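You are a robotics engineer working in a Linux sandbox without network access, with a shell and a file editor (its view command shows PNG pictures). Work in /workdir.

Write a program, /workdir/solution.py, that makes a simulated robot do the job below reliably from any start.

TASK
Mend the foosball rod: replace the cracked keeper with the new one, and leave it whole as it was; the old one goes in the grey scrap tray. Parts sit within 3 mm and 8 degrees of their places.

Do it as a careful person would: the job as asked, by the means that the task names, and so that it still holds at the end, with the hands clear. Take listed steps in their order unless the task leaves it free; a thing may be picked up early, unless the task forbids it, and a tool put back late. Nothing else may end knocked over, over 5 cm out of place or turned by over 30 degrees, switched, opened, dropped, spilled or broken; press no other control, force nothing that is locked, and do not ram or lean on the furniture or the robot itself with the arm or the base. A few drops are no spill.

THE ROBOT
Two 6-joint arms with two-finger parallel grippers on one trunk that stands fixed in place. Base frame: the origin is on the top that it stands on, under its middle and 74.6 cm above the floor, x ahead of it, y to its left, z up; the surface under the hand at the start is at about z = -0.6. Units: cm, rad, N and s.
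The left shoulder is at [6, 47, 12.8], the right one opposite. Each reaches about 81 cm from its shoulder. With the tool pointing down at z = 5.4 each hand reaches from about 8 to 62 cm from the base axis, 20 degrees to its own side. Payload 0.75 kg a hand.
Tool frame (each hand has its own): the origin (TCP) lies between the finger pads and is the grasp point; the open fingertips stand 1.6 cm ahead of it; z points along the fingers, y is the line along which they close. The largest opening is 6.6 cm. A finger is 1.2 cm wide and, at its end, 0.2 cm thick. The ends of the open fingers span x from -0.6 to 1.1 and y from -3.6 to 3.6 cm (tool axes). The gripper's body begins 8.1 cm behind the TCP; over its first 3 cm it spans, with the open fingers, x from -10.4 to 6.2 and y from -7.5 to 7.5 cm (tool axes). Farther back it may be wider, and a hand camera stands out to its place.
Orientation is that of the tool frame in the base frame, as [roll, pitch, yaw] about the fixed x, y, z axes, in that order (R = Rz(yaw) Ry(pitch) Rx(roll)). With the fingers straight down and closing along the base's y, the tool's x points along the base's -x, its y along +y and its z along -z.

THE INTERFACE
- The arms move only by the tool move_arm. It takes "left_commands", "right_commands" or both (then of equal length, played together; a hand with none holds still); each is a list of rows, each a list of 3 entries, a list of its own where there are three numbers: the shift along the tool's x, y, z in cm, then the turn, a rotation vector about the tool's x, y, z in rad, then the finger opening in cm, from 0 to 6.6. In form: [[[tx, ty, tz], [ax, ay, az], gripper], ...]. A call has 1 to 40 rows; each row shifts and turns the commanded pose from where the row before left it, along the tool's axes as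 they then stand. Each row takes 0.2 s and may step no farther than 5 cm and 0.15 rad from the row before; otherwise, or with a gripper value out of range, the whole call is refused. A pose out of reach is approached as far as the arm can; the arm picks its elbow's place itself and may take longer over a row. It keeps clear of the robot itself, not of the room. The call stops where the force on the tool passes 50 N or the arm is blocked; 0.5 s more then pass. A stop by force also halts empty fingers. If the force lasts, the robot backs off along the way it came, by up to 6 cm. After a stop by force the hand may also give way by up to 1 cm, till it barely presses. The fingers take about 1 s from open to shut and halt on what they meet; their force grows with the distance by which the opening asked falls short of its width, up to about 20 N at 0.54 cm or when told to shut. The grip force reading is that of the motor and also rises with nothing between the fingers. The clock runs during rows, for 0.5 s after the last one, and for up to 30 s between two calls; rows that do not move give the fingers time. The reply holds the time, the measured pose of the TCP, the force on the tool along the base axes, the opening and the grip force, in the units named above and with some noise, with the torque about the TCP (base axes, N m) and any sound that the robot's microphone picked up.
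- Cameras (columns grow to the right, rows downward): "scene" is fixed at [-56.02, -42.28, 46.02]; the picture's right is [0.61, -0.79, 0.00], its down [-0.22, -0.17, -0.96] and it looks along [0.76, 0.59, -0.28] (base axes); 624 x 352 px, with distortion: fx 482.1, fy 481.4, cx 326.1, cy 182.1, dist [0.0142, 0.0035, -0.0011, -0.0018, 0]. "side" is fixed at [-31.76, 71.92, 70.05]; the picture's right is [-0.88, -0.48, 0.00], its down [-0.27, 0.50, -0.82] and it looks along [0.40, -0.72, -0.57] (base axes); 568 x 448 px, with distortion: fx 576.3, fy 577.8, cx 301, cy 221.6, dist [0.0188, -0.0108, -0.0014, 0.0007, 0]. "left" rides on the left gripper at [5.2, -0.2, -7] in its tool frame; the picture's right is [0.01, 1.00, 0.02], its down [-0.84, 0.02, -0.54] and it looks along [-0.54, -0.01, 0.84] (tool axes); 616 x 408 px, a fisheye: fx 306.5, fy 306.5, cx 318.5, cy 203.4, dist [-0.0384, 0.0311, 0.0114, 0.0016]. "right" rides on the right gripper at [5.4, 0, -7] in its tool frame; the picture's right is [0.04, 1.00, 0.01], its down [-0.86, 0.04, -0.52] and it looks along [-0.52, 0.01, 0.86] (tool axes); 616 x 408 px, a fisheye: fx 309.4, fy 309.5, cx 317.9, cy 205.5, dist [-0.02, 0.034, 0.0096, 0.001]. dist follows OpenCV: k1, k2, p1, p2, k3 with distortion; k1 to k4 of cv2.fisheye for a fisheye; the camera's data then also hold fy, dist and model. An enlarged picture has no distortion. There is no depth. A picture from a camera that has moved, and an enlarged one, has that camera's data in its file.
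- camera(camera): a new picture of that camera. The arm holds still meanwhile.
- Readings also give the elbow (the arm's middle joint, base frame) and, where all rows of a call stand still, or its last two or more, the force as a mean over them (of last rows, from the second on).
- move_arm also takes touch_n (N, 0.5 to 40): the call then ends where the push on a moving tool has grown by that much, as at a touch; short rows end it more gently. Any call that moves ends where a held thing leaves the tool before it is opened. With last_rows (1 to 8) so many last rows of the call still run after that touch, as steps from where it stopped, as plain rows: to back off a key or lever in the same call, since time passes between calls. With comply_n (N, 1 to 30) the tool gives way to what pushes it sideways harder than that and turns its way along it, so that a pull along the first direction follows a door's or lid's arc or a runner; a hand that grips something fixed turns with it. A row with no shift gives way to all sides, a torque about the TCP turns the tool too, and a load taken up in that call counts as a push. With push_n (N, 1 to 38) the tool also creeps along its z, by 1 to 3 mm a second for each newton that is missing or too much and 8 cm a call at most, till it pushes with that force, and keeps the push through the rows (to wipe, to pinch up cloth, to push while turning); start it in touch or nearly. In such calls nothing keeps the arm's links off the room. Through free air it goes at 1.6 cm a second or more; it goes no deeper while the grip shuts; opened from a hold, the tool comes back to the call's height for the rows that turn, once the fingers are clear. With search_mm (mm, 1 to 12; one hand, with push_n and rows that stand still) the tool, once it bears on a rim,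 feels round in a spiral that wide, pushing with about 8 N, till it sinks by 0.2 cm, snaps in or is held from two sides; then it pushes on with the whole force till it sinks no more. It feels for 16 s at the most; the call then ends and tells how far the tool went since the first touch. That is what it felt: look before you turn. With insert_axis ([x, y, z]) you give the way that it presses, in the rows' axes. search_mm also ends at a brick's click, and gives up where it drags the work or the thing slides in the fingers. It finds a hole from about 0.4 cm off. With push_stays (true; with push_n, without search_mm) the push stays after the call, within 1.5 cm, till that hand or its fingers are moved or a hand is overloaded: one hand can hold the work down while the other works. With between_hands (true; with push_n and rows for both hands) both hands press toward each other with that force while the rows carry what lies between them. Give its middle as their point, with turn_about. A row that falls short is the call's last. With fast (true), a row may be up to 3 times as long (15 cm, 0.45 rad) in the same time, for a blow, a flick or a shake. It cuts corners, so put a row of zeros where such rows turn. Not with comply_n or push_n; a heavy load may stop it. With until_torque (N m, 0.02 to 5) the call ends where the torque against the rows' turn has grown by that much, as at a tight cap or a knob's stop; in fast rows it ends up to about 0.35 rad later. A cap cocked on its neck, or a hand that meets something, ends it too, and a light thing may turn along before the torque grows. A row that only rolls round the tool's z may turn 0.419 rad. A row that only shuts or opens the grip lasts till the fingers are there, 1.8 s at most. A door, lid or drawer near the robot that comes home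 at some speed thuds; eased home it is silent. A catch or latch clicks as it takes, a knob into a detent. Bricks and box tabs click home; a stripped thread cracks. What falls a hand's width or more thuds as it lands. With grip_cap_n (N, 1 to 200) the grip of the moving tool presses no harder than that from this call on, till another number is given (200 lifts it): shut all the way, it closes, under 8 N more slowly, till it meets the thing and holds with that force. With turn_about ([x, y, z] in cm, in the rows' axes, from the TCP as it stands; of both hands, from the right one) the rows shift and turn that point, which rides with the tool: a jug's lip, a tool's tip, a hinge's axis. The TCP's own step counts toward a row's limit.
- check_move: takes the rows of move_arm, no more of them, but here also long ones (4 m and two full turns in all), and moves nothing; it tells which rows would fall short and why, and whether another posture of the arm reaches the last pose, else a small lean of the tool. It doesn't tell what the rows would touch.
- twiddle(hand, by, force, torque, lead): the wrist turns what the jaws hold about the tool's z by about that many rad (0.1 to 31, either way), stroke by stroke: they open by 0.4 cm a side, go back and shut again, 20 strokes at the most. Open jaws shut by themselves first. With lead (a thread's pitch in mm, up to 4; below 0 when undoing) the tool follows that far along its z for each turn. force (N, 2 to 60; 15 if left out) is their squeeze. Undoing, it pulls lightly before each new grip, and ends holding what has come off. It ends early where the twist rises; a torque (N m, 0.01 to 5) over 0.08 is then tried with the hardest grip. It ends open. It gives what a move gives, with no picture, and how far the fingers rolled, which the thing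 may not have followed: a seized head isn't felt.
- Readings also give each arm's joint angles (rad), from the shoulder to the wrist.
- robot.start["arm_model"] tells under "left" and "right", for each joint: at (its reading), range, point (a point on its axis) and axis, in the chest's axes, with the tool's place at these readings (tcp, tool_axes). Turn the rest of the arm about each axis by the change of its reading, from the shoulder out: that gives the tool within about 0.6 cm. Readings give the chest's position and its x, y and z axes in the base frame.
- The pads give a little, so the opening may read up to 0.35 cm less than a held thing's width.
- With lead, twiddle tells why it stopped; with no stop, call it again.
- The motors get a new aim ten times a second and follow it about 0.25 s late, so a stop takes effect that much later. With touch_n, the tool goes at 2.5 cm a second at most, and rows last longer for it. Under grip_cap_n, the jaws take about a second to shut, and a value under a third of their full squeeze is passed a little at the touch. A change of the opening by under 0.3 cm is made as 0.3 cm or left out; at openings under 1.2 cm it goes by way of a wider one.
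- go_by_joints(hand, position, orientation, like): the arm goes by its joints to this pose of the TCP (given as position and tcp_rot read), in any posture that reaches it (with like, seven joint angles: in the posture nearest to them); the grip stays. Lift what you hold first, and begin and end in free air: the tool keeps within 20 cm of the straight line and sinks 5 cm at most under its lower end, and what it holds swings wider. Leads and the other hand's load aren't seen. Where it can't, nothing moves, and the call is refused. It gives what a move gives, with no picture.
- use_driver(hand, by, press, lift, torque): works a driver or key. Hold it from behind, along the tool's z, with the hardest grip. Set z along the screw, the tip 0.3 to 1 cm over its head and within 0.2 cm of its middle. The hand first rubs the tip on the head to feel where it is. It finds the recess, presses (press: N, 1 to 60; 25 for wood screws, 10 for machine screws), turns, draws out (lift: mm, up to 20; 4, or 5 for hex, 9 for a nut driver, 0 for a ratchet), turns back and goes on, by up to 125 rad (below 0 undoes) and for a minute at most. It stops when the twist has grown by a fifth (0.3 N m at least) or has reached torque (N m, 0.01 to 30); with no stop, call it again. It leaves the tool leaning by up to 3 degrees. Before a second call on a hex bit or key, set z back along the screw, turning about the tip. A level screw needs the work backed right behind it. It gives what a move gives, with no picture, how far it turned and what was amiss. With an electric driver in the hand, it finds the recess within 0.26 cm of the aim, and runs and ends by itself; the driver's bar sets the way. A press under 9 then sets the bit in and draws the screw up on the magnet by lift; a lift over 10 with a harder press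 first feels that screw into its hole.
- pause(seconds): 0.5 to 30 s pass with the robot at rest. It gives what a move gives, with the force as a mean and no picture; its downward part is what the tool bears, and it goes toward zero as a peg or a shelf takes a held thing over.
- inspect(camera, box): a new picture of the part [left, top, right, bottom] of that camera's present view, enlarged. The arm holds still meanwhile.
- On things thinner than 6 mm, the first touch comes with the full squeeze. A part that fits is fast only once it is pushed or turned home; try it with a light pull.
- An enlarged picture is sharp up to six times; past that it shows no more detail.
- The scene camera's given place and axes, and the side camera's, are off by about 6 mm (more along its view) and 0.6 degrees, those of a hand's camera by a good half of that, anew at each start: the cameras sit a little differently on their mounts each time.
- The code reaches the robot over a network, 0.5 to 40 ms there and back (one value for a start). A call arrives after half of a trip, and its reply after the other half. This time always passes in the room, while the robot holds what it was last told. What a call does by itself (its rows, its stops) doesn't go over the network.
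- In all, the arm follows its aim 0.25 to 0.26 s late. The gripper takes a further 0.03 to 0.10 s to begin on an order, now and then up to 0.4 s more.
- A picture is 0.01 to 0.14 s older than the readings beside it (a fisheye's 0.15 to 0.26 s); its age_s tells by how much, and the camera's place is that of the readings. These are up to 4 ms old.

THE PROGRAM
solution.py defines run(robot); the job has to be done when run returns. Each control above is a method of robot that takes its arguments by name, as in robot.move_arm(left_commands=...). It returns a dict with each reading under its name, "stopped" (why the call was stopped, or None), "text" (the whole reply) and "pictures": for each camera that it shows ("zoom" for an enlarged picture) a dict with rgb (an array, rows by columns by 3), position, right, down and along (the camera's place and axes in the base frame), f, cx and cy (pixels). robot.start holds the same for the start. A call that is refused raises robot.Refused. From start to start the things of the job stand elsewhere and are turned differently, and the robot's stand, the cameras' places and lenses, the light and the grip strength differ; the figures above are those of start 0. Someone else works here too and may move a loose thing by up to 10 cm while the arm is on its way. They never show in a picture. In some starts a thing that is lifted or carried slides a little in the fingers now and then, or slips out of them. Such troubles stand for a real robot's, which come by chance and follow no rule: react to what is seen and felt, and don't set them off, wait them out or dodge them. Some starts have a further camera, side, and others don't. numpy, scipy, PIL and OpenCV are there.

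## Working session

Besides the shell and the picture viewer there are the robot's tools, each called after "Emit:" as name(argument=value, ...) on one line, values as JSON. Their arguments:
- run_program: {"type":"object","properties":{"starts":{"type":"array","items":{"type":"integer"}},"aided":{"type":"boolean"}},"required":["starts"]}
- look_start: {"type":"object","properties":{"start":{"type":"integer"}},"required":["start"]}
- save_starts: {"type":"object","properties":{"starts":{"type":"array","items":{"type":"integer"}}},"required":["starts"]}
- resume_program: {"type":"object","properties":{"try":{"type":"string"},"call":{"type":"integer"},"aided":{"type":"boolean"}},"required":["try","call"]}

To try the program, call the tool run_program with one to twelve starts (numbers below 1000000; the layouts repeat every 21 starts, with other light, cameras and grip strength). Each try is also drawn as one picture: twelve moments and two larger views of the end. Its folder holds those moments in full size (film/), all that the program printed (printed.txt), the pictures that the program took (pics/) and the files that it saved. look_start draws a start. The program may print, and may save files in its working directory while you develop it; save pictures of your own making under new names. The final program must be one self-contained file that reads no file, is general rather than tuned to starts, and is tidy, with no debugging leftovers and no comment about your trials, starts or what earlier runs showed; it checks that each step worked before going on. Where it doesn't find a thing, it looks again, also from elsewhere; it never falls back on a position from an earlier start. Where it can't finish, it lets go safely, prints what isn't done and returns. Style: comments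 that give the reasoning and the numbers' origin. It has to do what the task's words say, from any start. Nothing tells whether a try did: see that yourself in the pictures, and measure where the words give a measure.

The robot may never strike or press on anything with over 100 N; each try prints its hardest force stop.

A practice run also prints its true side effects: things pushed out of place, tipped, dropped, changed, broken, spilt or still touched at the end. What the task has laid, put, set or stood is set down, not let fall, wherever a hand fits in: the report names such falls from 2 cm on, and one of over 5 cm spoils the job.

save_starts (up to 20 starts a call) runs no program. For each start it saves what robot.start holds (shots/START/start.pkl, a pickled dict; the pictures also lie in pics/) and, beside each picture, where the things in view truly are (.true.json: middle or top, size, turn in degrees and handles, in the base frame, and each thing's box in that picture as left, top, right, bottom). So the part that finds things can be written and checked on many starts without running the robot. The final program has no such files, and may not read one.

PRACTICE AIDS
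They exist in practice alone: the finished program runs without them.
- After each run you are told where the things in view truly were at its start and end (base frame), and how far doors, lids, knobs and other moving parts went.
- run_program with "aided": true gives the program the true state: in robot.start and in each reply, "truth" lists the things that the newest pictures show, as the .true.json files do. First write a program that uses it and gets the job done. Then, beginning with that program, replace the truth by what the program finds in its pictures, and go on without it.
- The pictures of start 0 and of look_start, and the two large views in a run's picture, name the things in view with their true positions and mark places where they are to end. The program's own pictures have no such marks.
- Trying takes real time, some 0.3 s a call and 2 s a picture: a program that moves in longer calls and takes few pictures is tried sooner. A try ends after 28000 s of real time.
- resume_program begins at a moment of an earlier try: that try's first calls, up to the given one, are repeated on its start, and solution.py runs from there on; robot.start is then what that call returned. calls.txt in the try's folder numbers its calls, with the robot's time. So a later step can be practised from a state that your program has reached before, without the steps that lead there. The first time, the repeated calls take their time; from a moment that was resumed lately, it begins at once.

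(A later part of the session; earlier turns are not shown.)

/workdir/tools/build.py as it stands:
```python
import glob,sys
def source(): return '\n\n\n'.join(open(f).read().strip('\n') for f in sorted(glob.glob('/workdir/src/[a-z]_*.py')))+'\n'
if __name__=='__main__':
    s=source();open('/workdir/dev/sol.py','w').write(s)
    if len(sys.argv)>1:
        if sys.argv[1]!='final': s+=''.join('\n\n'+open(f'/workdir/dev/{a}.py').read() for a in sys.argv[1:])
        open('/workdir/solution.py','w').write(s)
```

```bash
cd /workdir && cat src/e_arm.py src/b_things.py
```

```text
# ---------------------------------------------------------------------------
# Moving. Goals are true poses of the tool in the stand's frame.
# ---------------------------------------------------------------------------

class Setback(Exception):
    """A step didn't work out; it may be tried again."""


class Arm:
    # The joints are springs. These rates (N cm per rad) come from the force read
    # against the command's lead while pressing on something fixed.
    SPRINGS = 100 * np.array([130, 110, 300, 90, 120, 15])

    def __init__(self, robot, world, hand):
        self.robot, self.world, self.hand, self.chain = robot, world, hand, world.chains[hand]
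        self.opening = self.gap = 6.6
        self.held = None
        self.force, self.heard = np.zeros(3), ""
        self.lead = np.zeros(6)  # how far each joint's command is ahead of it
        self.barred = []  # poses in which the hand met something

    @property
    def angles(self):
        return self.world.angles[self.hand]

    @property
    def tool(self):
        return self.world.place(self.hand, "stand")

    def posture(self, goals, seed=None):
        """The readings at which the tool truly stands at these goals."""
        if seed is None:  # elbow up and tool down, as at the start
            seed = self.chain.at * (1, 0, 0, 0, 0, 0) + (0, 0, 1.5, 0, 1.4, 0)
        goals = self.world.place("stand") @ goals @ inv(self.world.frames[self.hand].local)
        return self.chain.solve(goals, seed) - self.world.offsets[self.hand]

    def slack(self, angles):
        """How far friction leaves each joint behind its command, in rad: half of what
        is lost when it turns round. At the shoulder it grows with the load, that is with
        the reach. A tenth less is allowed for, so that the tool doesn't overshoot."""
        tool, joints, _ = self.chain.forward(angles)
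        reach = length(((tool[:3, 3] + joints[4]) / 2 - joints[1])[:2])
        return np.array([2, 4 + 0.26 * reach, 5.5, 2, 2, 1.5]) / 1000

    def send(self, aims=(), still=3):
        """One call that takes the command through these postures. Still rows at its
        end let the arm come to rest for the reading, and for the next picture, which is
        a quarter of a second old. False if it was cut short."""
        aims = np.array([self.angles + self.lead, *aims])
        tools = self.chain.tool(aims)
        motions = [offset(a, b) for a, b in zip(tools, tools[1:])] + [np.zeros(6)] * still
        rows = [[motion[:3].tolist(), motion[3:].tolist(), self.opening] for motion in motions]
        reply = self.robot.move_arm(**{self.hand + "_commands": rows})
        for hand in HANDS:
            self.world.follow(hand, read_tool(reply, hand),
                              np.array(reply[hand + "_joint angles"])[JOINTS])
        self.gap = reply[self.hand + "_finger_gap"]
        self.world.frames[self.hand].shape = hand_shape(round(self.gap, 1))
        force = reply.get(self.hand + "_mean force", reply[self.hand + "_wrist_force"])
        self.force = np.array(force) @ self.world.place("stand")[:3, :3]
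        self.heard += reply["text"]
        self.lead = aims[-1] - self.angles
        if reply["stopped"] or "out of reach" in reply["text"]:
            # The command didn't get there; the springs' tension tells where it stayed.
            tool, rates = self.chain.rates(self.angles)
            load = np.array([force, 100 * np.array(reply[self.hand + "_wrist_torque"])])
            self.lead = -(load @ tool[:3, :3]).ravel() @ rates / self.SPRINGS
            return False
        return True

    def play(self, path):
        """Goes through these postures, a row for each, with each joint's command ahead
        by its slack in the direction in which it is to go. False if it was cut short."""
        for part in np.array_split(path, 1 + len(path) // 36):
            start, before, lead, wanted, aims = self.angles, self.angles, self.lead, self.lead, []
            for angles in part:
                # Steps under 1.5 mrad, a count of the encoder, don't turn a joint round.
                going, slack = np.abs(angles - before) > 0.0015, self.slack(angles)
                wanted = np.where(going, np.sign(angles - before) * slack, wanted)
                before = np.where(going, angles, before)
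                lead = wanted.clip(lead - slack, lead + slack)  # all at once, it would jerk
                aims.append(angles + lead)
            if not self.send(aims + [part[-1] + wanted]):
                self.lead = self.lead.clip(-slack, slack)
                return False
            # A joint that stuck is somewhere within its slack. One that moved trails by
            # just that, and whatever else it lacks is sag, which the next move makes up.
            stuck = np.abs(self.angles - start) < 0.002
            self.lead = np.where(stuck, self.lead.clip(-slack, slack), wanted)
        return True

    def relax(self):
        """Takes the command back to where the tool is, so that it presses no more."""
        slack = self.slack(self.angles) / 2
        self.send(self.angles + np.linspace(self.lead, self.lead.clip(-slack, slack), 5)[1:])

    def slide(self, way, distance, limit, until=None):
        """Moves a guided part this far along a unit vector, and lets the hand give
        way to the guide. Ends early at a force (N, as read) or a sound."""
        start, self.heard, gone, moved, push, stuck = self.tool, "", 0, 0, 0, False
        for _ in range(int(2 * distance) + 20):
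            spare, rest = limit + self.force @ way, distance - gone
            if rest <= 0 or spare < 0 or push > limit + 8 or until and until in self.heard:
                break
            # Steps grow while they go through, and shrink toward what is to be met.
            step = min(max(moved, 0) + 0.3, np.clip(rest / 4, 0.3, 1.5), rest + 0.1)
            # Each starts where the guide has put the tool, so that no side force builds up.
            goal = self.posture(pose(start[:3, :3], self.tool[:3, 3] + step * way), self.angles)
            if self.chain.leeway(goal) < 0:
                break
            rates = self.chain.rates(goal + self.world.offsets[self.hand])[1]
            along = np.r_[way @ start[:3, :3], 0, 0, 0]
            tension = along @ rates / self.SPRINGS  # each joint's lead for a newton of push
            free = np.sign(np.linalg.solve(rates, along)) * self.slack(goal)
            # Where it sticks, a rock through the joints' slack lets them yield to the guide.
            rock = (0, -1, -1, 0, 1) if stuck else (1,)
            aims = goal + push * tension + np.outer(rock, free)
            self.send([(self.angles + self.lead + aims[0]) / 2, *aims])
            moved = (self.tool - start)[:3, 3] @ way - gone
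            gone, stuck = gone + moved, moved < 0.4 * step
            more = 4 if stuck else (step - moved) / (along @ rates @ tension)
            push = max(push + min(more, 4, limit + 1 + self.force @ way), 0)
        self.relax()

    def line(self, goal, step=1.0):
        """Takes the tool straight to a goal, so many cm a row. False if it was cut short."""
        motion = offset(self.tool, goal)
        count = 2 + int(max(length(motion[:3]) / step, length(motion[3:]) / 0.08))
        path = self.posture(nudged(self.tool, np.linspace(0, motion, count + 1)[1:]), self.angles)
        if not (np.abs(np.diff(path, axis=0, prepend=[self.angles])) < 1).all():
            raise Setback("a place is out of reach")
        return self.play(path)

    def settle(self, goal, within):
        """Goes straight to a goal in free air and corrects by the readings."""
        before = np.inf
        for count in range(8):
            miss = offset(goal, self.tool)
            miss = max(length(miss[:3]), 7 * length(miss[3:]))  # turns count by a keeper's reach
            # Friction reads as up to 7 N upward, and two moves overcome any slack.
            if self.force[2] > 14 and count or count > 2 and miss > max(2 * within, 0.6, 0.7 * before):
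                break
            if miss < within * (1 + count // 4) or count == 7:
                return
            if not self.line(goal):
                break
            before = miss
        self.barred.append(goal)
        self.line(self.tool @ shift(-2 * Z))
        raise Setback("the hand met something")

    def grip(self, opening):
        self.opening = float(opening)
        self.send(still=5)

    def clearance(self, postures, ignore=(), gap=None, load=None, fine=False):
        """For each posture, the least distance (up to 3 cm) from the hand and the
        forearm, and from a load (name, pose in the hand), to everything else. In fine
        moves the fingers' ends are placed three times better than the rest."""
        world, skin = self.world, hand_shape(round(self.gap if gap is None else gap, 1)).skin
        if load:
            skin = np.vstack([skin, apply(load[1], PARTS[load[0]].shape.skin)])
        girth = np.repeat([0, 4.8, 3], [len(skin), 5, 7])  # the forearm is thick at the wrist
        worth = np.r_[np.where(fine & (skin[:, 2] > -2), 3, 1), np.ones(12)]

        def limb(angles):
            tools, joints, _ = self.chain.forward(angles)
            forearm = np.linspace(joints[:, 4], joints[:, 2], 12, axis=1)
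            return np.concatenate([apply(tools, skin), forearm], axis=1)
        points = limb(postures + world.offsets[self.hand])
        room = apply(inv(world.place("stand")), points)[..., 2] - TABLE
        # The arm's own pedestal takes up 8 cm round its first axis.
        room[:, :-12] = room[:, :-12].clip(
            max=length(points[:, :-12, :2] - self.chain.points[0, :2]) - 8)
        others = set(world.bodies()) - {self.hand, self.hand + " forearm", self.held, *ignore}
        # The robot itself keeps the arm half a centimetre off the post. In doing so it
        # goes by the readings, so these must be clear as well as the true pose.
        tests = [(name, points, 0.5 * (name == "post")) for name in others]
        for name, body, grace in tests + [("post", limb(postures), 0)]:
            shape, local = world.frames[name].shape, apply(inv(world.place(name)), body)
            beyond = np.maximum(local - shape.corners.max(0), shape.corners.min(0) - local)
            near = length(beyond.clip(0)) < 3 + girth
            if near.any():
                room[near] = np.min([room[near]] + [solid.distance(local[near]) + grace
                                                    for solid in shape.solids], 0)
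        return (worth * (room - girth)).min(1).clip(max=3)

    def load_room(self, goals, load, ignore):
        """The least distance from a load to the post and to what stands off the rod."""
        world, room = self.world, np.full(len(goals), 3.0)
        for name in set(world.bodies()) & {"post", *PARTS} - {load[0], *ignore}:
            place = world.place(name, "stand")
            if name == "post" or length(place[1:3, 3] - PARTS[name].seat[1:3, 3]) > 0.7:
                points = apply(inv(place) @ goals @ load[1], PARTS[load[0]].shape.skin)
                room = np.min([room] + [solid.distance(points).min(1)
                                        for solid in world.frames[name].shape.solids], 0)
        return room

    def merit(self, goals, ignore=(), gap=None, load=None):
        """How good each tool pose is: clear of things (in cm, up to 1.5), within easy
        reach, and not much tilted. Below 0 it won't do."""
        merits = np.full(goals.shape[:-2], -9.0)
        chosen = goals[..., 2, 2] < -0.3
        if chosen.any():
            postures = self.posture(goals[chosen])
            leeway = self.chain.leeway(postures)
            chosen[chosen] = usable = leeway > 0.06
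            if usable.any():
                room = self.clearance(postures[usable], ignore, gap, fine=True).clip(max=1.5)
                if load:  # it is meant to touch the rod, or the table, but nothing loose
                    room = np.minimum(room, self.load_room(goals[chosen], load, ignore))
                ease = (ramp(leeway[usable], -0.2, 0.35) * (0.6 - 0.4 * goals[chosen][:, 2, 2])
                        * (0.9 - 0.1 * postures[usable, 1]))  # leaning out, the shoulder sticks more
                for barred in self.barred:
                    miss = offset(barred, goals[chosen])
                    ease *= np.where(length(miss[:, :3]) + 10 * length(miss[:, 3:]) < 4, 0.2, 1)
                merits[chosen] = np.minimum(room, room * ease)
        return merits

    def spaced(self, corners):
        """Postures along straight lines between these, a row apart, easing in and out."""
        fine = np.vstack([np.linspace(a, b, 20) for a, b in zip(corners, corners[1:])])
        tools = self.chain.tool(fine)
        steps = offset(tools[:-1], tools[1:])
        # Down among the things it goes slower, since a stop by force comes 0.25 s late.
        pace = np.interp(tools[1:, 2, 3], (14, 22), (1.2, 2))
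        rows = np.maximum(length(steps[:, :3]) / pace, length(steps[:, 3:]) / 0.075)
        rows = np.cumsum(np.r_[0, rows])
        marks = rows[-1] * (1 - np.cos(np.linspace(0, np.pi, int(rows[-1]) + 3)[1:])) / 2
        return np.column_stack([np.interp(marks, rows, joint) for joint in fine.T])

    def way_out(self, angles, load):
        """From a tight place, the posture 3 cm on in the direction with the most room."""
        if self.clearance(angles[None], load=load)[0] > 1.5:
            return angles
        steps = shift(3 * BOUNDS[BOUNDS[:, 2] >= 0])
        options = self.chain.solve(steps @ self.chain.tool(angles), angles)
        options = np.vstack([angles, options[self.chain.leeway(options) > 0.02]])
        room = sum(self.clearance(angles + share * (options - angles), load=load) / share
                   for share in (0.2, 0.5, 1))
        return options[room.argmax()]

    def travel(self, goal):
        """Goes to a goal by the joints, over or round whatever is in the way."""
        ends = np.array([self.angles, self.posture(goal)])
        if self.chain.leeway(ends[1]) <= 0:
            raise Setback("a place is out of reach")
        load = self.held and (self.held, self.world.place(self.held, self.hand))
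        room, places = self.clearance(ends, load=load), self.chain.tool(ends)[:, :3, 3]
        gates = np.array([self.way_out(angles, load) for angles in ends])

        def route(corners):
            path = self.spaced([ends[0], gates[0], *corners, gates[1], ends[1]])
            # 2 cm of room are wanted, but near the ends only what there is.
            away = length(self.chain.tool(path)[:, None, :3, 3] - places)
            lack = (room - 0.3 + 0.1 * away).min(1).clip(max=2) - self.clearance(path, load=load)
            return SimpleNamespace(corners=corners, path=path, lack=lack.clip(0))
        best = route(gates)
        for attempt in range(1, 200):  # over ever higher lifts, then variations of the best
            if not best.lack.any():
                break
            corners = best.corners + RANDOM.normal(0, RANDOM.uniform(0.03, 0.25), (2, 6))
            if attempt < 6:
                vias = shift(3 * attempt * Z) @ self.chain.tool(gates)
                vias[:, 2, 3] = vias[:, 2, 3].clip(max=28)  # higher, the wrist can't point down
                corners = self.chain.solve(vias, gates)
            if (self.chain.leeway(corners) > 0.02).all():
                best = min(best, route(corners), key=lambda way: way.lack @ way.lack)
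        if best.lack.max() > 1:
            raise Setback("no free way for the arm")
        if not self.play(best.path):
            raise Setback("the arm was stopped on its way")
# ---------------------------------------------------------------------------
# The things. Sizes are in cm, measured on enlarged pictures from several sides.
# The stand's frame lies on the rod's axis in the middle of the keeper's seat,
# with x toward the bumper, y the way the pin goes in, and z up.
# ---------------------------------------------------------------------------

PLAIN, RED, FADED, YELLOW, BLUE, BLACK, PALE = range(1, 8)
TABLE = -10.0
ROD_END = 12.9


def keeper_shape(shirt):
    """Origin in the middle of the bore, which runs along x; z points to the head."""
    return Shape(
        [block((-1.8, 1.8), (-1.4, 1.4), (-2.65, 1.95), shirt, 0.3, 0.3),
         turned(Z, [(1.95, 0.6), (2.6, 0.6)], shirt, 24),
         ball((0, 0, 3.34), 1.15, shirt),
         block((-1.4, 1.4), (-1.05, 1.05), (-4.6, -2.68), PALE, 0.3, 0.25),
         turned(Z, [(-7.25, 0.62), (-4.6, 0.62)], shirt, 24, (-0.55, 0, 0)),
         turned(Z, [(-7.25, 0.62), (-4.6, 0.62)], shirt, 24, (0.55, 0, 0)),
         block((-1.2, 1.2), (-1.0, 1.0), (-8.65, -7.25), BLACK, 0.2, 0.2)],
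        [rim(ring(X, side * 1.8, 0.84), side * X) for side in (-1, 1)]
        + [rim(ring(Y, side * 1.4, 0.43), side * Y) for side in (-1, 1)])


def tray_shape(long, wide):
    """Origin on the table under its middle; x runs along it. Its size varies."""
    x, y, z, wall = 8.6 * long, 6.05 * wide, 3.55, 0.3
    return Shape([block((-x, x), sorted((s * y, s * (y - wall))), (0, z), PALE) for s in (-1, 1)]
                 + [block(sorted((s * x, s * (x - wall))), (-y, y), (0, z), PALE) for s in (-1, 1)]
                 + [block((wall - x, x - wall), (wall - y, y - wall), (0, 0.4))], rough=True)


@functools.lru_cache(maxsize=None)
def hand_shape(gap):
    """The gripper in tool axes. Only the fingers' ends are matched to pictures."""
    def finger(side, sections, colour=None):
        return Solid([(x, side * (gap / 2 + y), z) for z, xs, ys in sections
                      for x in xs for y in ys], colour)
    end = [(1.6, (-0.17, 0.85), (0.02, 0.18)), (-3.2, (-1.8, 1.8), (0.45, 2.3))]
    # The root overlaps the end, and so hides the seam between them.
    root = [(-2.9, (-1.8, 1.8), (0.4, 2.3)), (-5.5, (-2.7, 2.5), (0.4, 2.6)),
            (-8.1, (-2.2, 2.2), (0.4, 2.6))]
    return Shape([finger(side, end, BLACK) for side in (-1, 1)]
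                 + [finger(side, root) for side in (-1, 1)]
                 + [block((-2.8, 2.8), (-7.5, 7.5), (-11.3, -8.1)),  # rail
                    block((-10.4, -3), (-2.4, 2.4), (-15, -9.8)),  # housing on its back
                    block((3, 6.2), (-1.2, 1.2), (-9.5, -7.6)),  # camera
                    block((-3, 3), (-3, 3), (-22.5, -11.3))])  # motors, up to the wrist


STAND = Shape([
    block((-20.45, -9.5), (-5.0, 5.0), (-10, -9.4), BLUE, 0.3),  # plate
    block((-17.15, -12.85), (-1.8, 1.8), (-9.8, -1.65), BLUE, 0.3, 0.3),  # column
    block((-17.5, -12.5), (-2.6, 2.6), (-1.95, -0.1), BLUE, 0.3, 0.3),  # clamp
    block((-17.5, -12.5), (-2.6, 2.6), (0.1, 1.95), BLUE, 0.3, 0.3),
    turned(X, [(-4.6, 1.29), (-4.4, 1.49), (-2.03, 1.49), (-1.83, 1.29)], BLACK),  # collar
    turned(X, [(-24, 0.79), (ROD_END, 0.79)]),  # the rod mirrors the room and has no sure edge
    turned(X, [(-34, 1.9), (-23, 1.9)], sides=12)])  # handle
# The pin's origin is in the middle of its head, the bumper's in its own middle;
# both go home along their own -x, as the keeper does.
PIN = Shape([turned(X, [(-0.8, 0.84), (-0.69, 0.95), (0.69, 0.95), (0.8, 0.84)], YELLOW, 8),
             turned(X, [(-1.3, 0.39), (-0.8, 0.39)], PLAIN, 24),
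             turned(X, [(-3.5, 0.13), (-2.9, 0.3), (-0.8, 0.3)], PLAIN, 24)])
BUMPER = Shape([turned(X, [(-1.69, 1.59), (1.44, 1.59), (1.69, 1.34)], BLACK)],
               [rim(ring(X, -1.69, 1.05), -X)])
# The robot's own post, in the base frame: foot, collar, hub, and a pole that leans back.
# The sizes are those at which check_move says that the hand would meet it.
POST = Shape([turned(Z, [(-1, 5.1), (5.7, 5.1)], sides=16),
              turned(Z, [(5.7, 3.55), (8.8, 3.55)], sides=16),
              block((-2.25, 2.25), (-2.25, 2.25), (8.8, 10.3)),
              Solid(np.vstack([ring(Z, z, 1.55, 12, (0.15 - 0.35 * (z - 10), 0, 0))
                               for z in (10, 45)]))])
# The leaflet is an A3 sheet that leans back; its origin is the middle of its foot.
LEAN = spin(-27 * DEG * X)
LEAFLET = Shape([Solid(apply(LEAN, block((-21, 21), (0, 0.2), (0, 29.7)).corners), PALE)],
                rough=True)
FOREARM = Shape([block((-3.4, 3.4), (-3.4, 3.4), (0, 12)), block((-2, 2), (-2, 2), (12, 32))])


def turns(axis, degrees):
    return spin(np.outer(degrees, axis) * DEG)


def combined(*stacks):
    """Every product of one pose from each stack."""
    return functools.reduce(lambda a, b: (a.reshape(-1, 1, 4, 4) @ b).reshape(-1, 4, 4), stacks)


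def grasps(closings, depth):
    """Tool poses in a part's frame: from its +z, tilted about the closing line, with
    the hand either way round. The pads meet the part so far beyond the TCP."""
    return combined(closings, turns(Y, range(-90, 91, 10)), turns(Z, [0, 180]),
                    spin(np.pi * X) @ shift((-0.2, 0, -depth)))


def resting(height, turn, yaws):
    return shift((TABLE + height) * Z) @ turns(Z, yaws) @ turn


def keeper_part(shirt):
    # One that lies on its chest or back is taken by its sides, below the bore, and
    # one that stands in a tight place by its head.
    closings = np.array([pose(), shift(-1.7 * Z) @ spin(90 * DEG * Z),
                         *shift(3.34 * Z) @ turns(Z, range(0, 180, 30))])
    return SimpleNamespace(
        shape=keeper_shape(shirt), seat=pose(), stroke=ROD_END + 1.8, run_up=1.2, bite=3.0,
        alike=turns(Z, [0, 180]), grasps=grasps(closings[:1], 0.6), holds=grasps(closings, 0.6),
        rests=[resting(8.65, pose(), range(0, 360, 30)),
               resting(1.4, spin(90 * DEG * X), range(0, 360, 12)),
               resting(1.8, spin(90 * DEG * Y), range(0, 360, 12))])


# The pin is held by two of its flats; farther in and by the very tips if the post is near.
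PIN_GRASPS = np.vstack([grasps(shift(x * X) @ turns(X, np.arange(22.5, 360, 45)), depth)
                        for x, depth in ((0.2, 0.95), (-0.3, 1.15))])
BUMPER_GRASPS = grasps(turns(X, range(0, 360, 30)), 0.5)
# A part has its seat on the stand, the stroke that frees it, the run-up in which it is
# lined up, the bite from which on it stays by itself, the turns that leave it alike,
# grasps that bear a push and holds that will do to carry it, and its ways to rest on
# the table, the one it is best taken from first.
PARTS = {
    "old": keeper_part(FADED),
    "new": keeper_part(RED),
    "pin": SimpleNamespace(
        shape=PIN, seat=shift(-2.32 * Y) @ spin(-90 * DEG * Z), stroke=2.6, run_up=0.6, bite=1.7,
        alike=turns(X, range(0, 360, 45)), grasps=PIN_GRASPS, holds=PIN_GRASPS,
        rests=[resting(0.88, spin(22.5 * DEG * X), range(0, 360, 20)),
               resting(0.8, spin(90 * DEG * Y), [0, 22])]),
    "bumper": SimpleNamespace(
        shape=BUMPER, seat=shift(12.56 * X), stroke=ROD_END - 10.87, run_up=1.2, bite=1.5,
        alike=turns(X, range(0, 360, 30)), grasps=BUMPER_GRASPS, holds=BUMPER_GRASPS,
        rests=[resting(1.59, pose(), range(0, 360, 20)), resting(1.69, spin(90 * DEG * Y), [0]),
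               resting(1.69, spin(-90 * DEG * Y), [0])])}
```

```bash
cd /workdir && sed -n 285,312p src/g_job.py; cat dev/hook.py; cat dev/inject.py; cat tools/lg.sh; cat dev/z9.py
```

```text
            spots = spots[apart > (8 if other in PARTS else 12)]
        rests = PARTS[name].rests[0]
        hands = shift(spots * (1, 1, 0) + rests[0, :3, 3] + Z)[:, None] @ turns(Z, (0, 90, 180, 270))
        merits = arm.merit(hands @ spin(np.pi * X), [name], 4).clip(0, 0.6).mean(1)
        spots, merits = spots[merits > 0.05], merits[merits > 0.05]
        if not len(spots):
            raise Setback(f"there is no place to put the {TITLES[name]} down")
        cost = self.eyes.clutter(spots, self.cameras(arm))
        cost = cost.clip(1.5 * cost.min()) + 0.01 * length(spots[:, :2] - wish) - 0.3 * merits
        chosen = []
        for spot in spots[np.argsort(cost)][np.sort(cost) < cost.min() + 0.25]:
            if all(length(spot - other) > 2.5 for other in chosen):
                chosen.append(spot)
        return combined(shift(np.array(chosen[:6]) * (1, 1, 0)), rests)

    def set_down(self, arm, height):
        """Lowers the hand till what it holds is borne, which should be with the tool at
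        this height, and only then lets go. Friction alone reads as up to 7 N."""
        arm.slide(-Z, arm.tool[2, 3] - height + 1, 9)
        if arm.tool[2, 3] > height + 1.5:
            arm.barred.append(arm.tool)
            raise Setback(f"the {TITLES[arm.held]} doesn't get down to its place")
        self.let_go(arm)

    def park(self, arm, places):
        """Sets the held part down in the best of these poses, turning it little."""
        name = arm.held
        grasp = self.world.place(arm.hand, name)
# ---- development hooks ----
import sys as _sys,pickle as _pk,time as _time,traceback as _tb
_sys.path.insert(0,'/workdir/dev')
from show import overlay as _overlay
np.set_printoptions(precision=2,suppress=True,linewidth=220)
_L=open('log.txt','w');_T=[];_N=[0];_G={};_R=[]
def LOG(*a): print(*a,file=_L,flush=True)
_match=match
def match(world,view,names):
    f=_match(world,view,names)
    if f:
        t=f"#{len(_T)} {view.eye[:2]} "+' '.join(f'{k}{v*100:.0f}' for k,v in f.shares.items())+f' c{f.colour*100:.0f}'
        d=offset(world.place(names[0],view.eye),world.between(view.eye,names[0],f.change)[0])
        LOG('      ',t,'n',f.line.outer.sum(),'d',d[:3],(d[3:]/DEG).round(1),'s',round(world.doubt(names[0],view.eye)[:3].max(),2))
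        _T.append(cv2.imencode('.jpg',_overlay(view,f.line,t),[1,92])[1])
    return f
def _stack(): return '>'.join(f.name for f in _tb.extract_stack()[:-2] if f.filename==_stack.__code__.co_filename and f.name not in('run','send','play','<lambda>','<genexpr>','<listcomp>','attempt','mend','achieve','g','view','look','line','bear'))
class _Robot:
    def __init__(s,r): s.r=r;s.start=r.start;s.Refused=r.Refused
    def __getattr__(s,k):
        def call(**a):
            _N[0]+=1;o=getattr(s.r,k)(**a)
            _R.append((k,a,{**o,'pictures':{c:{x:y for x,y in p.items() if x!='rgb'} for c,p in o['pictures'].items()}}))
            if k=='move_arm':
                h='left' if 'left_commands' in a else 'right';w=_G.get('w');q=np.array(o[h+'_joint angles'])[JOINTS]
                T=inv(w.place('stand'))@w.chains[h].tool(w.chains[h].solve(read_tool(o,h),q)+w.offsets[h]);F=np.array(o.get(h+'_mean force',o[h+'_wrist_force']))@w.place('stand')[:3,:3]
                x=[l for l in o['text'].split('\n') if not l.startswith(('left_','right_','clock','chest','left joints','right joints','stops so'))]
                LOG(_N[0],f"t{o['clock']:.0f}",h[0],_stack(),len(a[h+'_commands']),'p',T[:3,3],'F',F.round(0),'g',o[h+'_finger_gap'],o[h+'_grip_force'],*x)
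            elif k=='inspect':
                _G['truth']={t['name']:t for t in o.get('truth',[]) if 'centre' in t}
                LOG(_N[0],'pic',a['camera'],_stack())
            return o
        return call
_init=World.__init__
def _i(s,start): _init(s,start);_G['w']=s
World.__init__=_i
_print=print
def print(*a,**k):
    _print(*a,**k)
    if not k: LOG('!!',_N[0],*a)
for _n in ('check_hold','let_go','stayed','find'):
    def _w(f,_n=_n):
        def g(s,a,*k):
            n=a if isinstance(a,str) else a.held
            try: return f(s,a,*k)
            finally:
                w=s.world;p=w.frames[n].parent
                LOG('   =>',_n,n,(s.misfit(n) if n in PARTS else offset(pose(),s.at(n)))/np.repeat([1,DEG],3),*(('hand',w.place(n,p)[:3,3],'x',w.place(n,p)[:3,0]) if p in HANDS else ()))
        return g
    setattr(Job,_n,_w(getattr(Job,_n)))
_run=run
def run(robot):
    t=_time.process_time()
    try: _run(_Robot(robot))
    finally:
        _pk.dump(_T,open('tiles.pkl','wb'));_pk.dump((robot.start,_R),open('replies.pkl','wb'));LOG('cpu',_time.process_time()-t)
# ---- fault injection: the scenario is chosen by the layout ----
_S=_pk.load(open('/workdir/dev/scen.pkl','rb'));_run2=run
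def run(robot):
    k=min(_S,key=lambda k:length(np.array(k)-np.r_[robot.start['left_position'],robot.start['right_position']]));print('SCENARIO',_S[k])
    for s in _S[k]: globals()['_sc_'+s[0]](*s[1:])
    _run2(robot)
def _wrap(cls,n,fn):
    f=getattr(cls,n);setattr(cls,n,lambda s,*a,**k:fn(f,s,*a,**k))
def _sc_two():
    def g(f,s,arm,name,grasps,ignore=(),span=(0,np.inf)):
        m=f(s,arm,name,grasps,ignore,span)
        if name=='pin' and span[1]>2: m=np.where((apply(np.array(grasps),(0.2,0,1.1))[:,0,:1]<-0.05)&(np.array(grasps)[:,0,2:3]>-0.12),m,-1)
        return m
    _wrap(Job,'seat_merits',g)
def _sc_nolay():
    _wrap(Job,'plan_laying',lambda f,s,arm,*a:(-1,None,None) if arm is s.right else f(s,arm,*a))
def _sc_drop(name,nth,share):
    """opens the fingers for a moment in the nth travel with this part"""
    c=[0]
    def g(f,s,path):
        if s.held==name and _tb.extract_stack()[-3].name=='travel':
            c[0]+=1
            if c[0]==nth:
                i=max(int(len(path)*share),1);f(s,path[:i]);s.grip(s.gap+1);s.grip(0);print('DROPPED',name,s.tool[:3,3].round());return f(s,path[i:]) if len(path)>i else True
        return f(s,path)
    _wrap(Arm,'play',g)
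#!/bin/bash
# lg.sh RUN from to [all]
awk -v a=$2 -v b=$3 '/^[0-9]/{n=$1} n>=a&&n<=b' /workdir/runs/$1/log.txt | { if [ -z "$4" ]; then grep -v "pic \|  #"; else cat; fi; } | sed -E 's/ +/ /g; s/\[ /[/g; s/ \]/]/g; s/\. / /g; s/\.\]/]/g; s/[a-z_]+>([a-z_]+>[a-z_]+)/\1/; s/[a-z_]+>([a-z_]+>[a-z_]+)/\1/' | cut -c1-${W:-150}
import sys
from replay import replay
import plan
g=replay(sys.argv[1],int(sys.argv[2]));globals().update({k:v for k,v in g.items() if not k.startswith('_') and k not in('run','print')});w=job.world;L,R=job.arms
def why(arm,T,gap):
    q=arm.posture(T[None]);o=[f'lee{arm.chain.leeway(q)[0]:.2f}']
    if arm.chain.leeway(q)[0]<0: return o[0]
    B=set(w.bodies());t=arm.clearance(q,B,gap,fine=True)[0];o.append(f'table/guard{t:.1f}')
    for b in B:
        c=arm.clearance(q,B-{b},gap,fine=True)[0]
        if c<min(1.5,t): o.append(f'{b}{c:.1f}')
    return ' '.join(o)
d=plan.d
exec(sys.argv[3])
```

```bash
cd /workdir && grep -n '!!' runs/021_start162/log.txt | head -20; wc -l runs/021_start162/log.txt
```

```text
1:!! 0 SCENARIO [('drop', 'old', 1, 0.1)]
338:!! 125 Setback: the cracked keeper doesn't show where it was.
369:!! 139 Setback: the cracked keeper doesn't show where it was.
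400:!! 153 Setback: the cracked keeper doesn't show where it was.
431:!! 167 Setback: the cracked keeper doesn't show where it was.
462:!! 181 Setback: the cracked keeper doesn't show where it was.
493:!! 195 Setback: the cracked keeper doesn't show where it was.
524:!! 209 Setback: the cracked keeper doesn't show where it was.
564:!! 231 Not done: the cracked keeper isn't in the scrap tray; the new keeper isn't home on the rod; the lock pin isn't home on the rod; the bumper isn't home on the rod.
565 runs/021_start162/log.txt
```

```bash
cd /workdir && W=170 tools/lg.sh 021_start162 88 140 all
```

```text
88 pic right make_room>stayed
 #154 ri stand94 old91 pin84 c66 n 156 d [0 0 0] [0 -0 0] s 0.06
 #155 ri bumper92 c94 n 90 d [0.03 -0.01 -0.01] [-0.4 -0 0.2] s 0.31
89 pic scene make_room>stayed
 #156 sc bumper92 c74 n 61 d [-0.04 0.02 0] [-0.4 0.1 -0.3] s 0.07
90 pic side make_room>stayed
 #157 si bumper93 c94 n 105 d [0 0 -0] [-0.1 -0.2 -0.2] s 0.06
 => stayed bumper [9.29 0.35 -8.39 -1.43 -0.56 -0.39]
91 t89 l take>grip 5 p [-34.76 1.14 14.59] F [2 3 2] g 3.4 0.0
92 t97 l take>travel 38 p [-2.47 -6.42 6.07] F [-9 0 -1] g 3.4 0.0
93 pic left take_off>take
 #158 le stand61 old93 c78 n 171 d [0.19 -0.01 -0.05] [0.2 -0.1 -0.2] s 0.33
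 #159 le old89 c87 n 86 d [0.19 -0.03 -0.04] [0.2 -0 -0.1] s 0.33
 #160 le pin96 c93 n 56 d [0.02 -0 0.01] [0 0.1 0] s 0.07
94 pic left take>stayed
 #161 le stand64 old92 pin96 c81 n 230 d [0.01 0.02 -0.02] [-0.1 -0.1 -0.1] s 0.06
 #162 le new65 c68 n 35 d [-0.11 -0.27 0.01] [-0.1 0.1 3.4] s 0.31
95 pic scene take>stayed
 #163 sc stand88 old98 pin100 c81 n 159 d [0 -0 0] [0 -0 -0] s 0.04
 #164 sc new40 c56 n 100 d [0.07 0.21 -0.02] [-0.2 0.1 0.1] s 0.12
96 pic side take>stayed
 => stayed new [9.99 8.08 -1.36 -0.2 0.01 -19.55]
97 pic left take_off>take
 #165 le stand63 old94 c76 n 170 d [0 0 -0] [-0 -0 -0] s 0.03
 #166 le pin96 c93 n 56 d [0 -0 0] [0 0 0] s 0.03
98 t100 l take>settle 9 p [-1.46 -4.69 3.75] F [1 -1 3] g 3.4 0.0
99 pic left take_off>take
 #167 le stand71 old94 c72 n 161 d [-0.02 -0.01 -0.02] [-0.1 -0 0] s 0.04
 #168 le pin100 c93 n 57 d [0.01 -0 -0] [0 0 -0] s 0.03
100 t103 l take>settle 9 p [-0.36 -2.87 0.86] F [-9 -1 0] g 3.4 0.0
101 pic left take_off>take
 #169 le stand73 old97 c75 n 167 d [-0.01 0.01 0.01] [-0 -0 -0] s 0.04
 #170 le pin100 c85 n 57 d [0 0 0] [0 0 0] s 0.03
102 t105 l take>grip 5 p [-0.27 -2.89 0.88] F [-8 -2 1] g 1.63 33.2
103 pic left take>check_hold>remeasure
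 #171 le stand60 old97 c70 n 123 d [-0 0 -0] [0 -0 -0] s 0.03
 #172 le old98 c81 n 92 d [-0 0 -0] [0 0 -0] s 0.03
 #173 le pin87 c87 n 57 d [0 0.07 0.02] [0.1 0.1 0.6] s 0.14
 => check_hold pin [-0 0.05 0.03 -0.55 0.09 1.11] hand [-0.02 0.01 1.06] x [0.87 -0.01 -0.5]
104 t106 l take_off>slide 5 p [-0.26 -2.89 0.89] F [5 4 -8] g 1.63 32.9
105 t109 l take_off>slide 9 p [-0.24 -2.9 0.9] F [7 7 -5] g 1.63 32.4
106 t111 l take_off>slide 9 p [-0.23 -2.87 0.9] F [4 12 -4] g 1.63 32.9
107 t114 l take_off>slide 9 p [-0.25 -2.91 0.87] F [6 15 -2] g 1.63 32.8
108 t116 l take_off>slide 9 p [0.38 -5.99 0.88] F [2 5 -0] g 1.63 32.9 heard: pop
109 t118 l slide>relax 7 p [0.41 -6.03 0.87] F [4 -1 -1] g 1.63 33.0
110 pic left check_hold>remeasure
 #174 le stand49 old25 c52 n 105 d [0.01 0.01 0.02] [0 0 0] s 0.04
 #175 le stand49 c24 n 26 d [-0 0 0.01] [0 0 -0] s 0.04
 #176 le pin85 c73 n 66 d [-0.07 0.01 -0.02] [0.2 0.4 0.5] s 0.12
111 pic scene check_hold>remeasure
 #177 sc stand81 old26 c60 n 224 d [0.01 -0.01 0] [0 -0 0] s 0.04
 #178 sc stand81 c67 n 89 d [0.01 -0 0] [0 -0 0] s 0.04
 #179 sc pin71 c79 n 61 d [0.07 -0.01 -0] [-0.3 -0.1 -0.2] s 0.08
112 pic side check_hold>remeasure
 #180 si old26 c46 n 30 d [0 -0 -0] [0 0 -0] s 0.06
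 => check_hold pin [3.19 0.75 -0.03 0.3 -0.47 -1.53] hand [-0.05 0.02 1.08] x [0.87 -0.01 -0.49]
113 t120 l take_off>lift 9 p [0.42 -5.97 3.44] F [0 0 -6] g 1.63 33.3
114 t126 l retire>travel 22 p [-14.8 4.53 11.09] F [9 3 1] g 1.63 32.8
115 t130 l retire>travel 22 p [-33.52 1.88 14.75] F [5 5 3] g 1.63 33.3
116 pic right make_room>stayed
 #181 ri stand93 old89 c69 n 109 d [0.01 0.01 -0.02] [0 -0 0] s 0.04
 #182 ri new37 c57 n 25 d [-0.24 0.3 0] [-0.1 0.1 1.4] s 0.32
117 pic scene make_room>stayed
 #183 sc stand75 old34 c68 n 111 d [-0 0 -0] [-0 -0 -0] s 0.04
 #184 sc stand75 c75 n 28 d [0 -0 0] [-0 -0 -0] s 0.04
 #185 sc new60 c66 n 90 d [0.13 0.26 -0.01] [0.1 -0 -4.3] s 0.32
118 pic side make_room>stayed
 #186 si stand97 old46 c82 n 112 d [-0 -0 0] [0 0 0] s 0.06
 #187 si stand97 c93 n 32 d [-0 -0 0] [-0 0 0] s 0.06
 #188 si new76 c79 n 75 d [0.15 0.26 -0] [-0.1 0 1.2] s 0.32
 => stayed new [10.21 8.29 -1.36 -0.3 0.09 -18.26]
119 pic right make_room>stayed
 #189 ri stand92 old90 c69 n 109 d [0 0 -0.01] [0 0 0] s 0.04
 #190 ri bumper90 c94 n 90 d [-0.01 -0.02 -0.01] [0.1 0 0.3] s 0.3
120 pic scene make_room>stayed
 #191 sc bumper92 c74 n 61 d [0.01 0.01 0.01] [-0.1 0.1 -0.2] s 0.06
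121 pic side make_room>stayed
 #192 si bumper93 c94 n 105 d [0 0.01 -0.01] [-0 -0.1 -0.1] s 0.06
 => stayed bumper [9.28 0.34 -8.4 -1.6 -0.57 -0.4]
122 t139 r take>grip 5 p [24.77 -1.03 14.88] F [-1 1 -4] g 4.54 0.0
123 t145 r take>travel 28 p [12.73 -1.74 9] F [0 1 3] g 4.54 0.0
124 t151 r take>travel 27 p [5.01 0.07 5.62] F [-1 1 3] g 4.54 0.1
125 pic right take_off>take
 #193 ri stand81 c80 n 86 d [-0.03 0.01 0.05] [0.1 0.2 -0.1] s 0.11
 #194 ri old48 c79 n 66 d [0.02 0 0.01] [0 0 0] s 0.04
!! 125 Setback: the cracked keeper doesn't show where it was.
126 t153 r recover>relax 7 p [5.02 -0.02 5.55] F [3 -1 0] g 4.54 0.1
127 t156 r recover 12 p [8.86 0.18 10.3] F [-7 2 0] g 4.54 0.0
128 t162 r retire>travel 28 p [15.98 -1.31 11.61] F [-1 1 -4] g 4.54 0.0
129 t168 r retire>travel 27 p [24.83 -0.92 14.97] F [-0 -0 -5] g 4.54 0.3
130 pic right make_room>stayed
 #195 ri stand87 old93 c70 n 112 d [0.08 0.02 -0.02] [0.2 0 0.1] s 0.53
 #196 ri new22 c41 n 21 d [-0.14 0.1 0.01] [0.1 -0 0.7] s 0.33
131 pic scene make_room>stayed
 #197 sc stand82 old37 c67 n 105 d [-0 0 -0] [-0 -0 -0] s 0.04
 #198 sc stand82 c74 n 24 d [0 -0 0] [0 -0 -0] s 0.04
 #199 sc new55 c62 n 92 d [0.02 -0.02 -0] [0 -0.1 -4.1] s 0.31
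132 pic side make_room>stayed
 #200 si stand96 old50 c83 n 100 d [-0 -0 0] [0 0 0] s 0.06
 #201 si stand96 c95 n 27 d [-0 -0 0] [-0 0 0] s 0.06
 #202 si new76 c79 n 78 d [-0 -0.02 -0] [-0.2 0 3.3] s 0.31
 => stayed new [10.2 8.27 -1.37 -0.45 0.16 -15.01]
133 pic right make_room>stayed
 #203 ri stand88 old95 c66 n 117 d [0.03 -0 0.01] [0 0 0] s 0.13
 #204 ri bumper96 c95 n 92 d [-0.08 -0.11 -0.04] [0 -0 0.5] s 0.32
134 pic scene make_room>stayed
 #205 sc bumper90 c73 n 61 d [0.06 0.08 0.01] [-0.2 0.1 -0.2] s 0.1
135 pic side make_room>stayed
 #206 si bumper93 c93 n 105 d [-0 0.02 -0.01] [0 -0.1 -0.2] s 0.06
 => stayed bumper [9.28 0.34 -8.41 -1.68 -0.62 -0.34]
136 t178 r take>grip 5 p [24.79 -0.94 15.07] F [-0 -0 -4] g 4.54 0.0
137 t184 r take>travel 28 p [12.59 -1.63 9.25] F [0 1 4] g 4.54 0.2
138 t190 r take>travel 27 p [5.01 0.05 5.56] F [-0 1 3] g 4.54 0.0
139 pic right take_off>take
 #207 ri stand79 c81 n 82 d [-0.09 -0.12 0.08] [-0 0 0.1] s 0.17
 #208 ri old49 c81 n 66 d [0.01 0.01 0] [0 0 0.1] s 0.05
!! 139 Setback: the cracked keeper doesn't show where it was.
140 t192 r recover>relax 7 p [5.05 0.07 5.52] F [1 -0 0] g 4.54 0.0
```

```bash
cd /workdir && cat src/c_world.py | sed -n 60,179p; grep -n '!!' runs/021_start159/log.txt | head
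```

```text
        angles = (angles + np.pi) % (2 * np.pi) - np.pi
        return np.where(length(miss)[..., None] < 0.02, angles, np.nan)

    def leeway(self, angles):
        """How far, in rad, a posture is from the joints' ends, from a stretched
        elbow and from a straight wrist, where the tool can't be steered well."""
        room = np.minimum(angles - self.low, self.high - angles).min(-1)
        return np.nan_to_num(np.min([room, angles[..., 2] - 0.3, angles[..., 4] - 0.15], 0), nan=-1)


def spread(cm, rad):
    return np.r_[np.broadcast_to(cm, 3), np.broadcast_to(rad, 3)]


class World:
    """Each frame has a pose in its parent and six error terms in the filter.

    A hand's frame hangs on its arm's, whose terms are the offsets between the
    joints' readings and their true angles. So every picture that shows a known
    thing also calibrates the camera and the arm that took it.
    """

    def __init__(self, start):
        self.frames, self.covariance = {}, np.zeros((0, 0))
        self.chains, self.angles, self.offsets, self.mounts = {}, {}, {}, {}
        self.put("post", None, pose(), spread(0, 0), POST)
        for hand in HANDS:
            self.chains[hand] = Chain(start["arm_model"][hand], np.array(start["chest position"]))
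            self.angles[hand] = np.array(start[hand + "_joint angles"])[JOINTS]
            self.offsets[hand] = np.zeros(6)
            self.mounts[hand] = inv(read_tool(start, hand)) @ read_camera(start["pictures"][hand])
            # Offsets of this size give the stated 2 to 6 degrees at the fingers.
            self.put(hand + " arm", None, pose(), [0.02, 0.025, 0.025, 0.035, 0.045, 0.035])
            self.put(hand, hand + " arm", pose(), spread(0.03, 0.002), hand_shape(6.6))
            self.put(hand + " eye", hand, self.mounts[hand], spread(0.3, 0.006))
            self.put(hand + " forearm", None, pose(), spread(0, 0), FOREARM)
            self.follow(hand, read_tool(start, hand))
        self.fixed = [camera for camera in start["pictures"] if camera not in HANDS]
        for camera in self.fixed:  # stated: off by 6 mm, more along the view, and 0.6 degrees
            self.put(camera + " eye", None, read_camera(start["pictures"][camera]),
                     spread(0.8, 0.011))

    def put(self, name, parent, local, doubt, shape=None):
        """Sets a frame afresh, with these standard errors along its parent's axes."""
        if name not in self.frames:
            count = len(self.covariance)
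            self.frames[name] = SimpleNamespace(terms=slice(count, count + 6), shape=None)
            self.covariance = np.pad(self.covariance, (0, 6))
        frame = self.frames[name]
        frame.parent, frame.local, frame.shape = parent, local, shape
        self.covariance[frame.terms] = self.covariance[:, frame.terms] = 0
        self.loosen(name, doubt)

    def loosen(self, name, doubt):
        frame = self.frames[name]
        axes = np.kron(np.eye(2), frame.local[:3, :3])
        self.covariance[frame.terms, frame.terms] += (axes.T * np.square(doubt)) @ axes

    def trace(self, name, trial=None):
        """A frame's pose in the base frame and its motion per error term."""
        if name is None:
            return pose(), np.zeros((6, len(self.covariance)))
        frame = self.frames[name]
        above, rates = self.trace(frame.parent, trial)
        change = np.zeros(6) if trial is None else trial[frame.terms]
        if name.endswith(" arm"):
            hand = name.split()[0]
            local, own = self.chains[hand].rates(self.angles[hand] + self.offsets[hand] + change)
        else:
            local, own = nudged(frame.local, change), np.eye(6)
        rates = adjoint(inv(local)) @ rates
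        rates[:, frame.terms] = own
        return above @ local, rates

    def between(self, origin, name, trial=None):
        """The same as trace, but as seen from another frame."""
        (first, first_rates), (second, rates) = self.trace(origin, trial), self.trace(name, trial)
        local = inv(first) @ second
        return local, rates - adjoint(inv(local)) @ first_rates

    def place(self, name, origin=None):
        return self.between(origin, name)[0]

    def doubt(self, name, origin):
        rates = self.between(origin, name)[1]
        return np.sqrt(np.abs(np.diag(rates @ self.covariance @ rates.T)))

    def attach(self, name, parent):
        """From now on the frame rides with this parent."""
        frame, mapping = self.frames[name], np.eye(len(self.covariance))
        frame.local, mapping[frame.terms] = self.between(parent, name)
        frame.parent = parent
        self.covariance = mapping @ self.covariance @ mapping.T

    def accept(self, change, covariance):
        self.covariance = (covariance + covariance.T) / 2
        for name, frame in self.frames.items():
            if name.endswith(" arm"):
                self.offsets[name.split()[0]] += change[frame.terms]
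            else:
                frame.local = nudged(frame.local, change[frame.terms])

    def follow(self, hand, reading, joints=None):
        """Takes in a new reading of the tool, which is steadier than the joints' own."""
        chain, frame = self.chains[hand], self.frames[hand]
        angles = chain.solve(reading, self.angles[hand] if joints is None else joints)
        # What the offsets don't explain (0.4 mm, 2 mrad) changes over half a radian.
        keep = np.exp(-length(angles - self.angles[hand]) / 0.5 - 0.005)
        frame.local = nudged(pose(), keep * offset(pose(), frame.local))
        self.covariance[frame.terms] *= keep
        self.covariance[:, frame.terms] *= keep
        self.loosen(hand, spread(0.04, 0.002) * np.sqrt(1 - keep ** 2))
        self.angles[hand] = angles
        _, points, axes = chain.forward(angles + self.offsets[hand])
        back = unit(np.cross(axes[4], np.cross(points[2] - points[4], axes[4])))
        self.frames[hand + " forearm"].local = pose(
            np.column_stack([np.cross(axes[4], back), axes[4], back]), points[4])

    def bodies(self):
        return [name for name, frame in self.frames.items() if frame.shape]
1:!! 0 SCENARIO [('two',)]
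331:!! 122 Setback: the lock pin can't be taken where it is.
412:!! 170 Setback: the lock pin can't be taken where it lies.
436:!! 180 Setback: the lock pin can't be taken where it lies.
460:!! 190 Setback: the lock pin can't be taken where it lies.
484:!! 200 Setback: the lock pin can't be taken where it lies.
508:!! 210 Setback: the lock pin can't be taken where it lies.
532:!! 220 Setback: the lock pin can't be taken where it lies.
556:!! 230 Setback: the lock pin can't be taken where it lies.
558:!! 231 Not done: the cracked keeper isn't in the scrap tray; the new keeper isn't home on the rod; the lock pin isn't home on the rod; the bumper isn't home on the rod.
```

```bash
cd /workdir && W=170 tools/lg.sh 021_start159 100 128; W=170 tools/lg.sh 021_start159 158 172
```

```text
101 t103 l take_mounted>take>grip 5 p [-0.41 -2.82 0.79] F [1 -0 3] g 1.66 21.3
 => check_hold pin [-0.03 -0.08 -0 -0.26 0.6 -0.46] hand [0.35 -0 0.94] x [-0.99 -0.01 -0.16]
103 t104 l take_off>slide 5 p [-0.4 -2.83 0.81] F [7 4 -3] g 1.66 20.7
104 t107 l take_off>slide 9 p [-0.37 -2.84 0.84] F [5 9 -2] g 1.66 20.8
105 t109 l take_off>slide 9 p [-0.33 -2.86 0.85] F [3 12 -3] g 1.66 21.3
106 t112 l take_off>slide 9 p [-0.32 -3.02 0.85] F [-4 13 -1] g 1.66 21.1
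107 t113 l take_off>slide 5 p [0.13 -5.6 0.76] F [0 7 0] g 1.66 21.1 heard: pop
108 t115 l slide>relax 7 p [0.13 -5.61 0.76] F [-4 -1 -2] g 1.66 21.5
109 t117 l let_go>grip 5 p [0.06 -5.62 0.81] F [-6 -0 -3] g 3.48 0.0
110 t120 l take_off>let_go 14 p [-2.1 -6.69 6.71] F [1 1 -5] g 3.48 0.1
 => let_go pin [1.5 0 0 -0 0 0]
!! 122 Setback: the lock pin can't be taken where it is.
123 t124 l recover>relax 7 p [-2.08 -6.72 6.81] F [7 2 -0] g 3.48 0.0
124 t130 l retire>travel 27 p [-36.46 3.82 14.87] F [3 5 2] g 3.48 0.1
 => find pin [-3.9 4.76 -9.1 6.47 -30.42 -152.52]
 => stayed new [17.14 7.01 -1.32 -0.12 -0.21 27.52]
 => stayed pin [-3.93 4.73 -9.15 5.8 -30.71 -154.44]
!! 170 Setback: the lock pin can't be taken where it lies.
171 t142 r recover>relax 7 p [21.36 12.19 14.71] F [4 -2 -6] g 4.51 0.1
```

```bash
cd /workdir/dev && export OMP_NUM_THREADS=1 && python3 ../tools/build.py >/dev/null; cat replay.py; cat plan.py | head -60
```

```text
"""replay(run, upto) -> namespace of the program, job, with the state just after call `upto`"""
import pickle,glob,os,cv2,sys,numpy as np
class Stop(BaseException): pass
def replay(run,upto,own=True):
    D=f'/workdir/runs/{run}';start,R=pickle.load(open(D+'/replies.pkl','rb'))
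    files=iter(sorted([f for f in glob.glob(D+'/pics/*.png') if '/000_' not in f],key=lambda f:int(os.path.basename(f).split('_')[0])))
    class Rb:
        Refused=type('Refused',(Exception,),{});n=0
        def __getattr__(s,k):
            def call(**a):
                if s.n>=min(upto,len(R)): raise Stop
                kk,aa,o=R[s.n];s.n+=1
                if kk!=k: print('diverged at',s.n);raise Stop
                o={**o,'pictures':{c:{**p,'rgb':cv2.imread(next(files))[:,:,::-1].copy()} for c,p in o['pictures'].items()}}
                return o
            return call
    r=Rb();r.start=start;os.makedirs('/tmp/rp',exist_ok=True);os.chdir('/tmp/rp');g={'__name__':'sol'}
    exec(compile(open(D+'/solution.py' if own else '/workdir/solution.py').read(),'solution.py','exec'),g)
    init=g['Job'].__init__
    def i(s,robot): init(s,robot);g['job']=s
    g['Job'].__init__=i;vi=g['View'].__init__
    def v(s,*a): vi(s,*a);g['last_view']=s
    g['View'].__init__=v
    try: g['run'](r)
    except Stop: pass
    except g['Setback'] as e: print('setback',e)
    os.chdir('/workdir');g.pop('__name__');return g
"""fake(start): a Job with the true places, no robot"""
import pickle,json,glob,sys
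from sol import *
np.set_printoptions(precision=2,suppress=True,linewidth=200)
def truth(n):
    T={}
    for f in glob.glob(f'/workdir/shots/{n}/pics/*.true.json'):
        t=json.load(open(f));t=t if isinstance(t,list) else t.get('things',t)
        for x in t:
            if 'centre' in x or 'middle' in x: T[x['name']]=x
    return T
def fake(n):
    s=pickle.load(open(f'/workdir/shots/{n}/start.pkl','rb'));T=truth(n)
    if 'cracked keeper' not in T: return None
    job=Job(SimpleNamespace(start=s));w=job.world;P=lambda k,dz:shift(np.array(T[k]['centre'])+dz*Z)@spin(T[k]['yaw']*DEG*Z)
    S=P('cracked keeper',2.08);w.put('stand',None,S,spread(0,0),STAND)
    for k in ('old','pin','bumper'): w.frames[k].shape=PARTS[k].shape
    w.put('new','stand',inv(S)@P('new keeper',2.08),spread(0,0),PARTS['new'].shape)
    w.put('tray','stand',inv(S)@(P('grey scrap tray',-1.75) if 'grey scrap tray' in T else shift((1,18,S[2,3]-10))@spin(-95*DEG*Z)),spread(0,0),TRAYS[0])
    foot=max(8,job.at('new')[1,3]+2.5);w.put("leaflet","stand",shift((0,foot,TABLE))@spin(-27*DEG*X),spread(0,0),Shape([block((-30,30),(0,20),(3,30))]))
    for a in job.arms:
        x,y,z,h=LOOKOUTS[a.hand][0];put(job,a,inv(S)@shift((x,y,z))@spin(h*DEG*Z)@spin(np.pi*X))
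    return job
def put(job,a,tool):
    q=a.posture(tool);job.world.follow(a.hand,a.chain.tool(q),q)
def d(T): return f'z{T[:3,2].round(1)} x{T[:3,0].round(1)}'.replace('  ',' ').replace('[ ','[').replace(' ]',']')
def why(job,arm,T,gap):
    w=job.world;q=arm.posture(T[None]);o=[f'lee{arm.chain.leeway(q)[0]:.2f}']
    if arm.chain.leeway(q)[0]<0: return o[0]
    B=set(w.bodies());t=arm.clearance(q,B,gap,fine=True)[0]
    if t<1.5:o.append(f'table{t:.1f}')
    for b in B:
        c=arm.clearance(q,B-{b},gap,fine=True)[0]
        if c<min(1.5,t): o.append(f'{b}{c:.1f}')
    return ' '.join(o)
```

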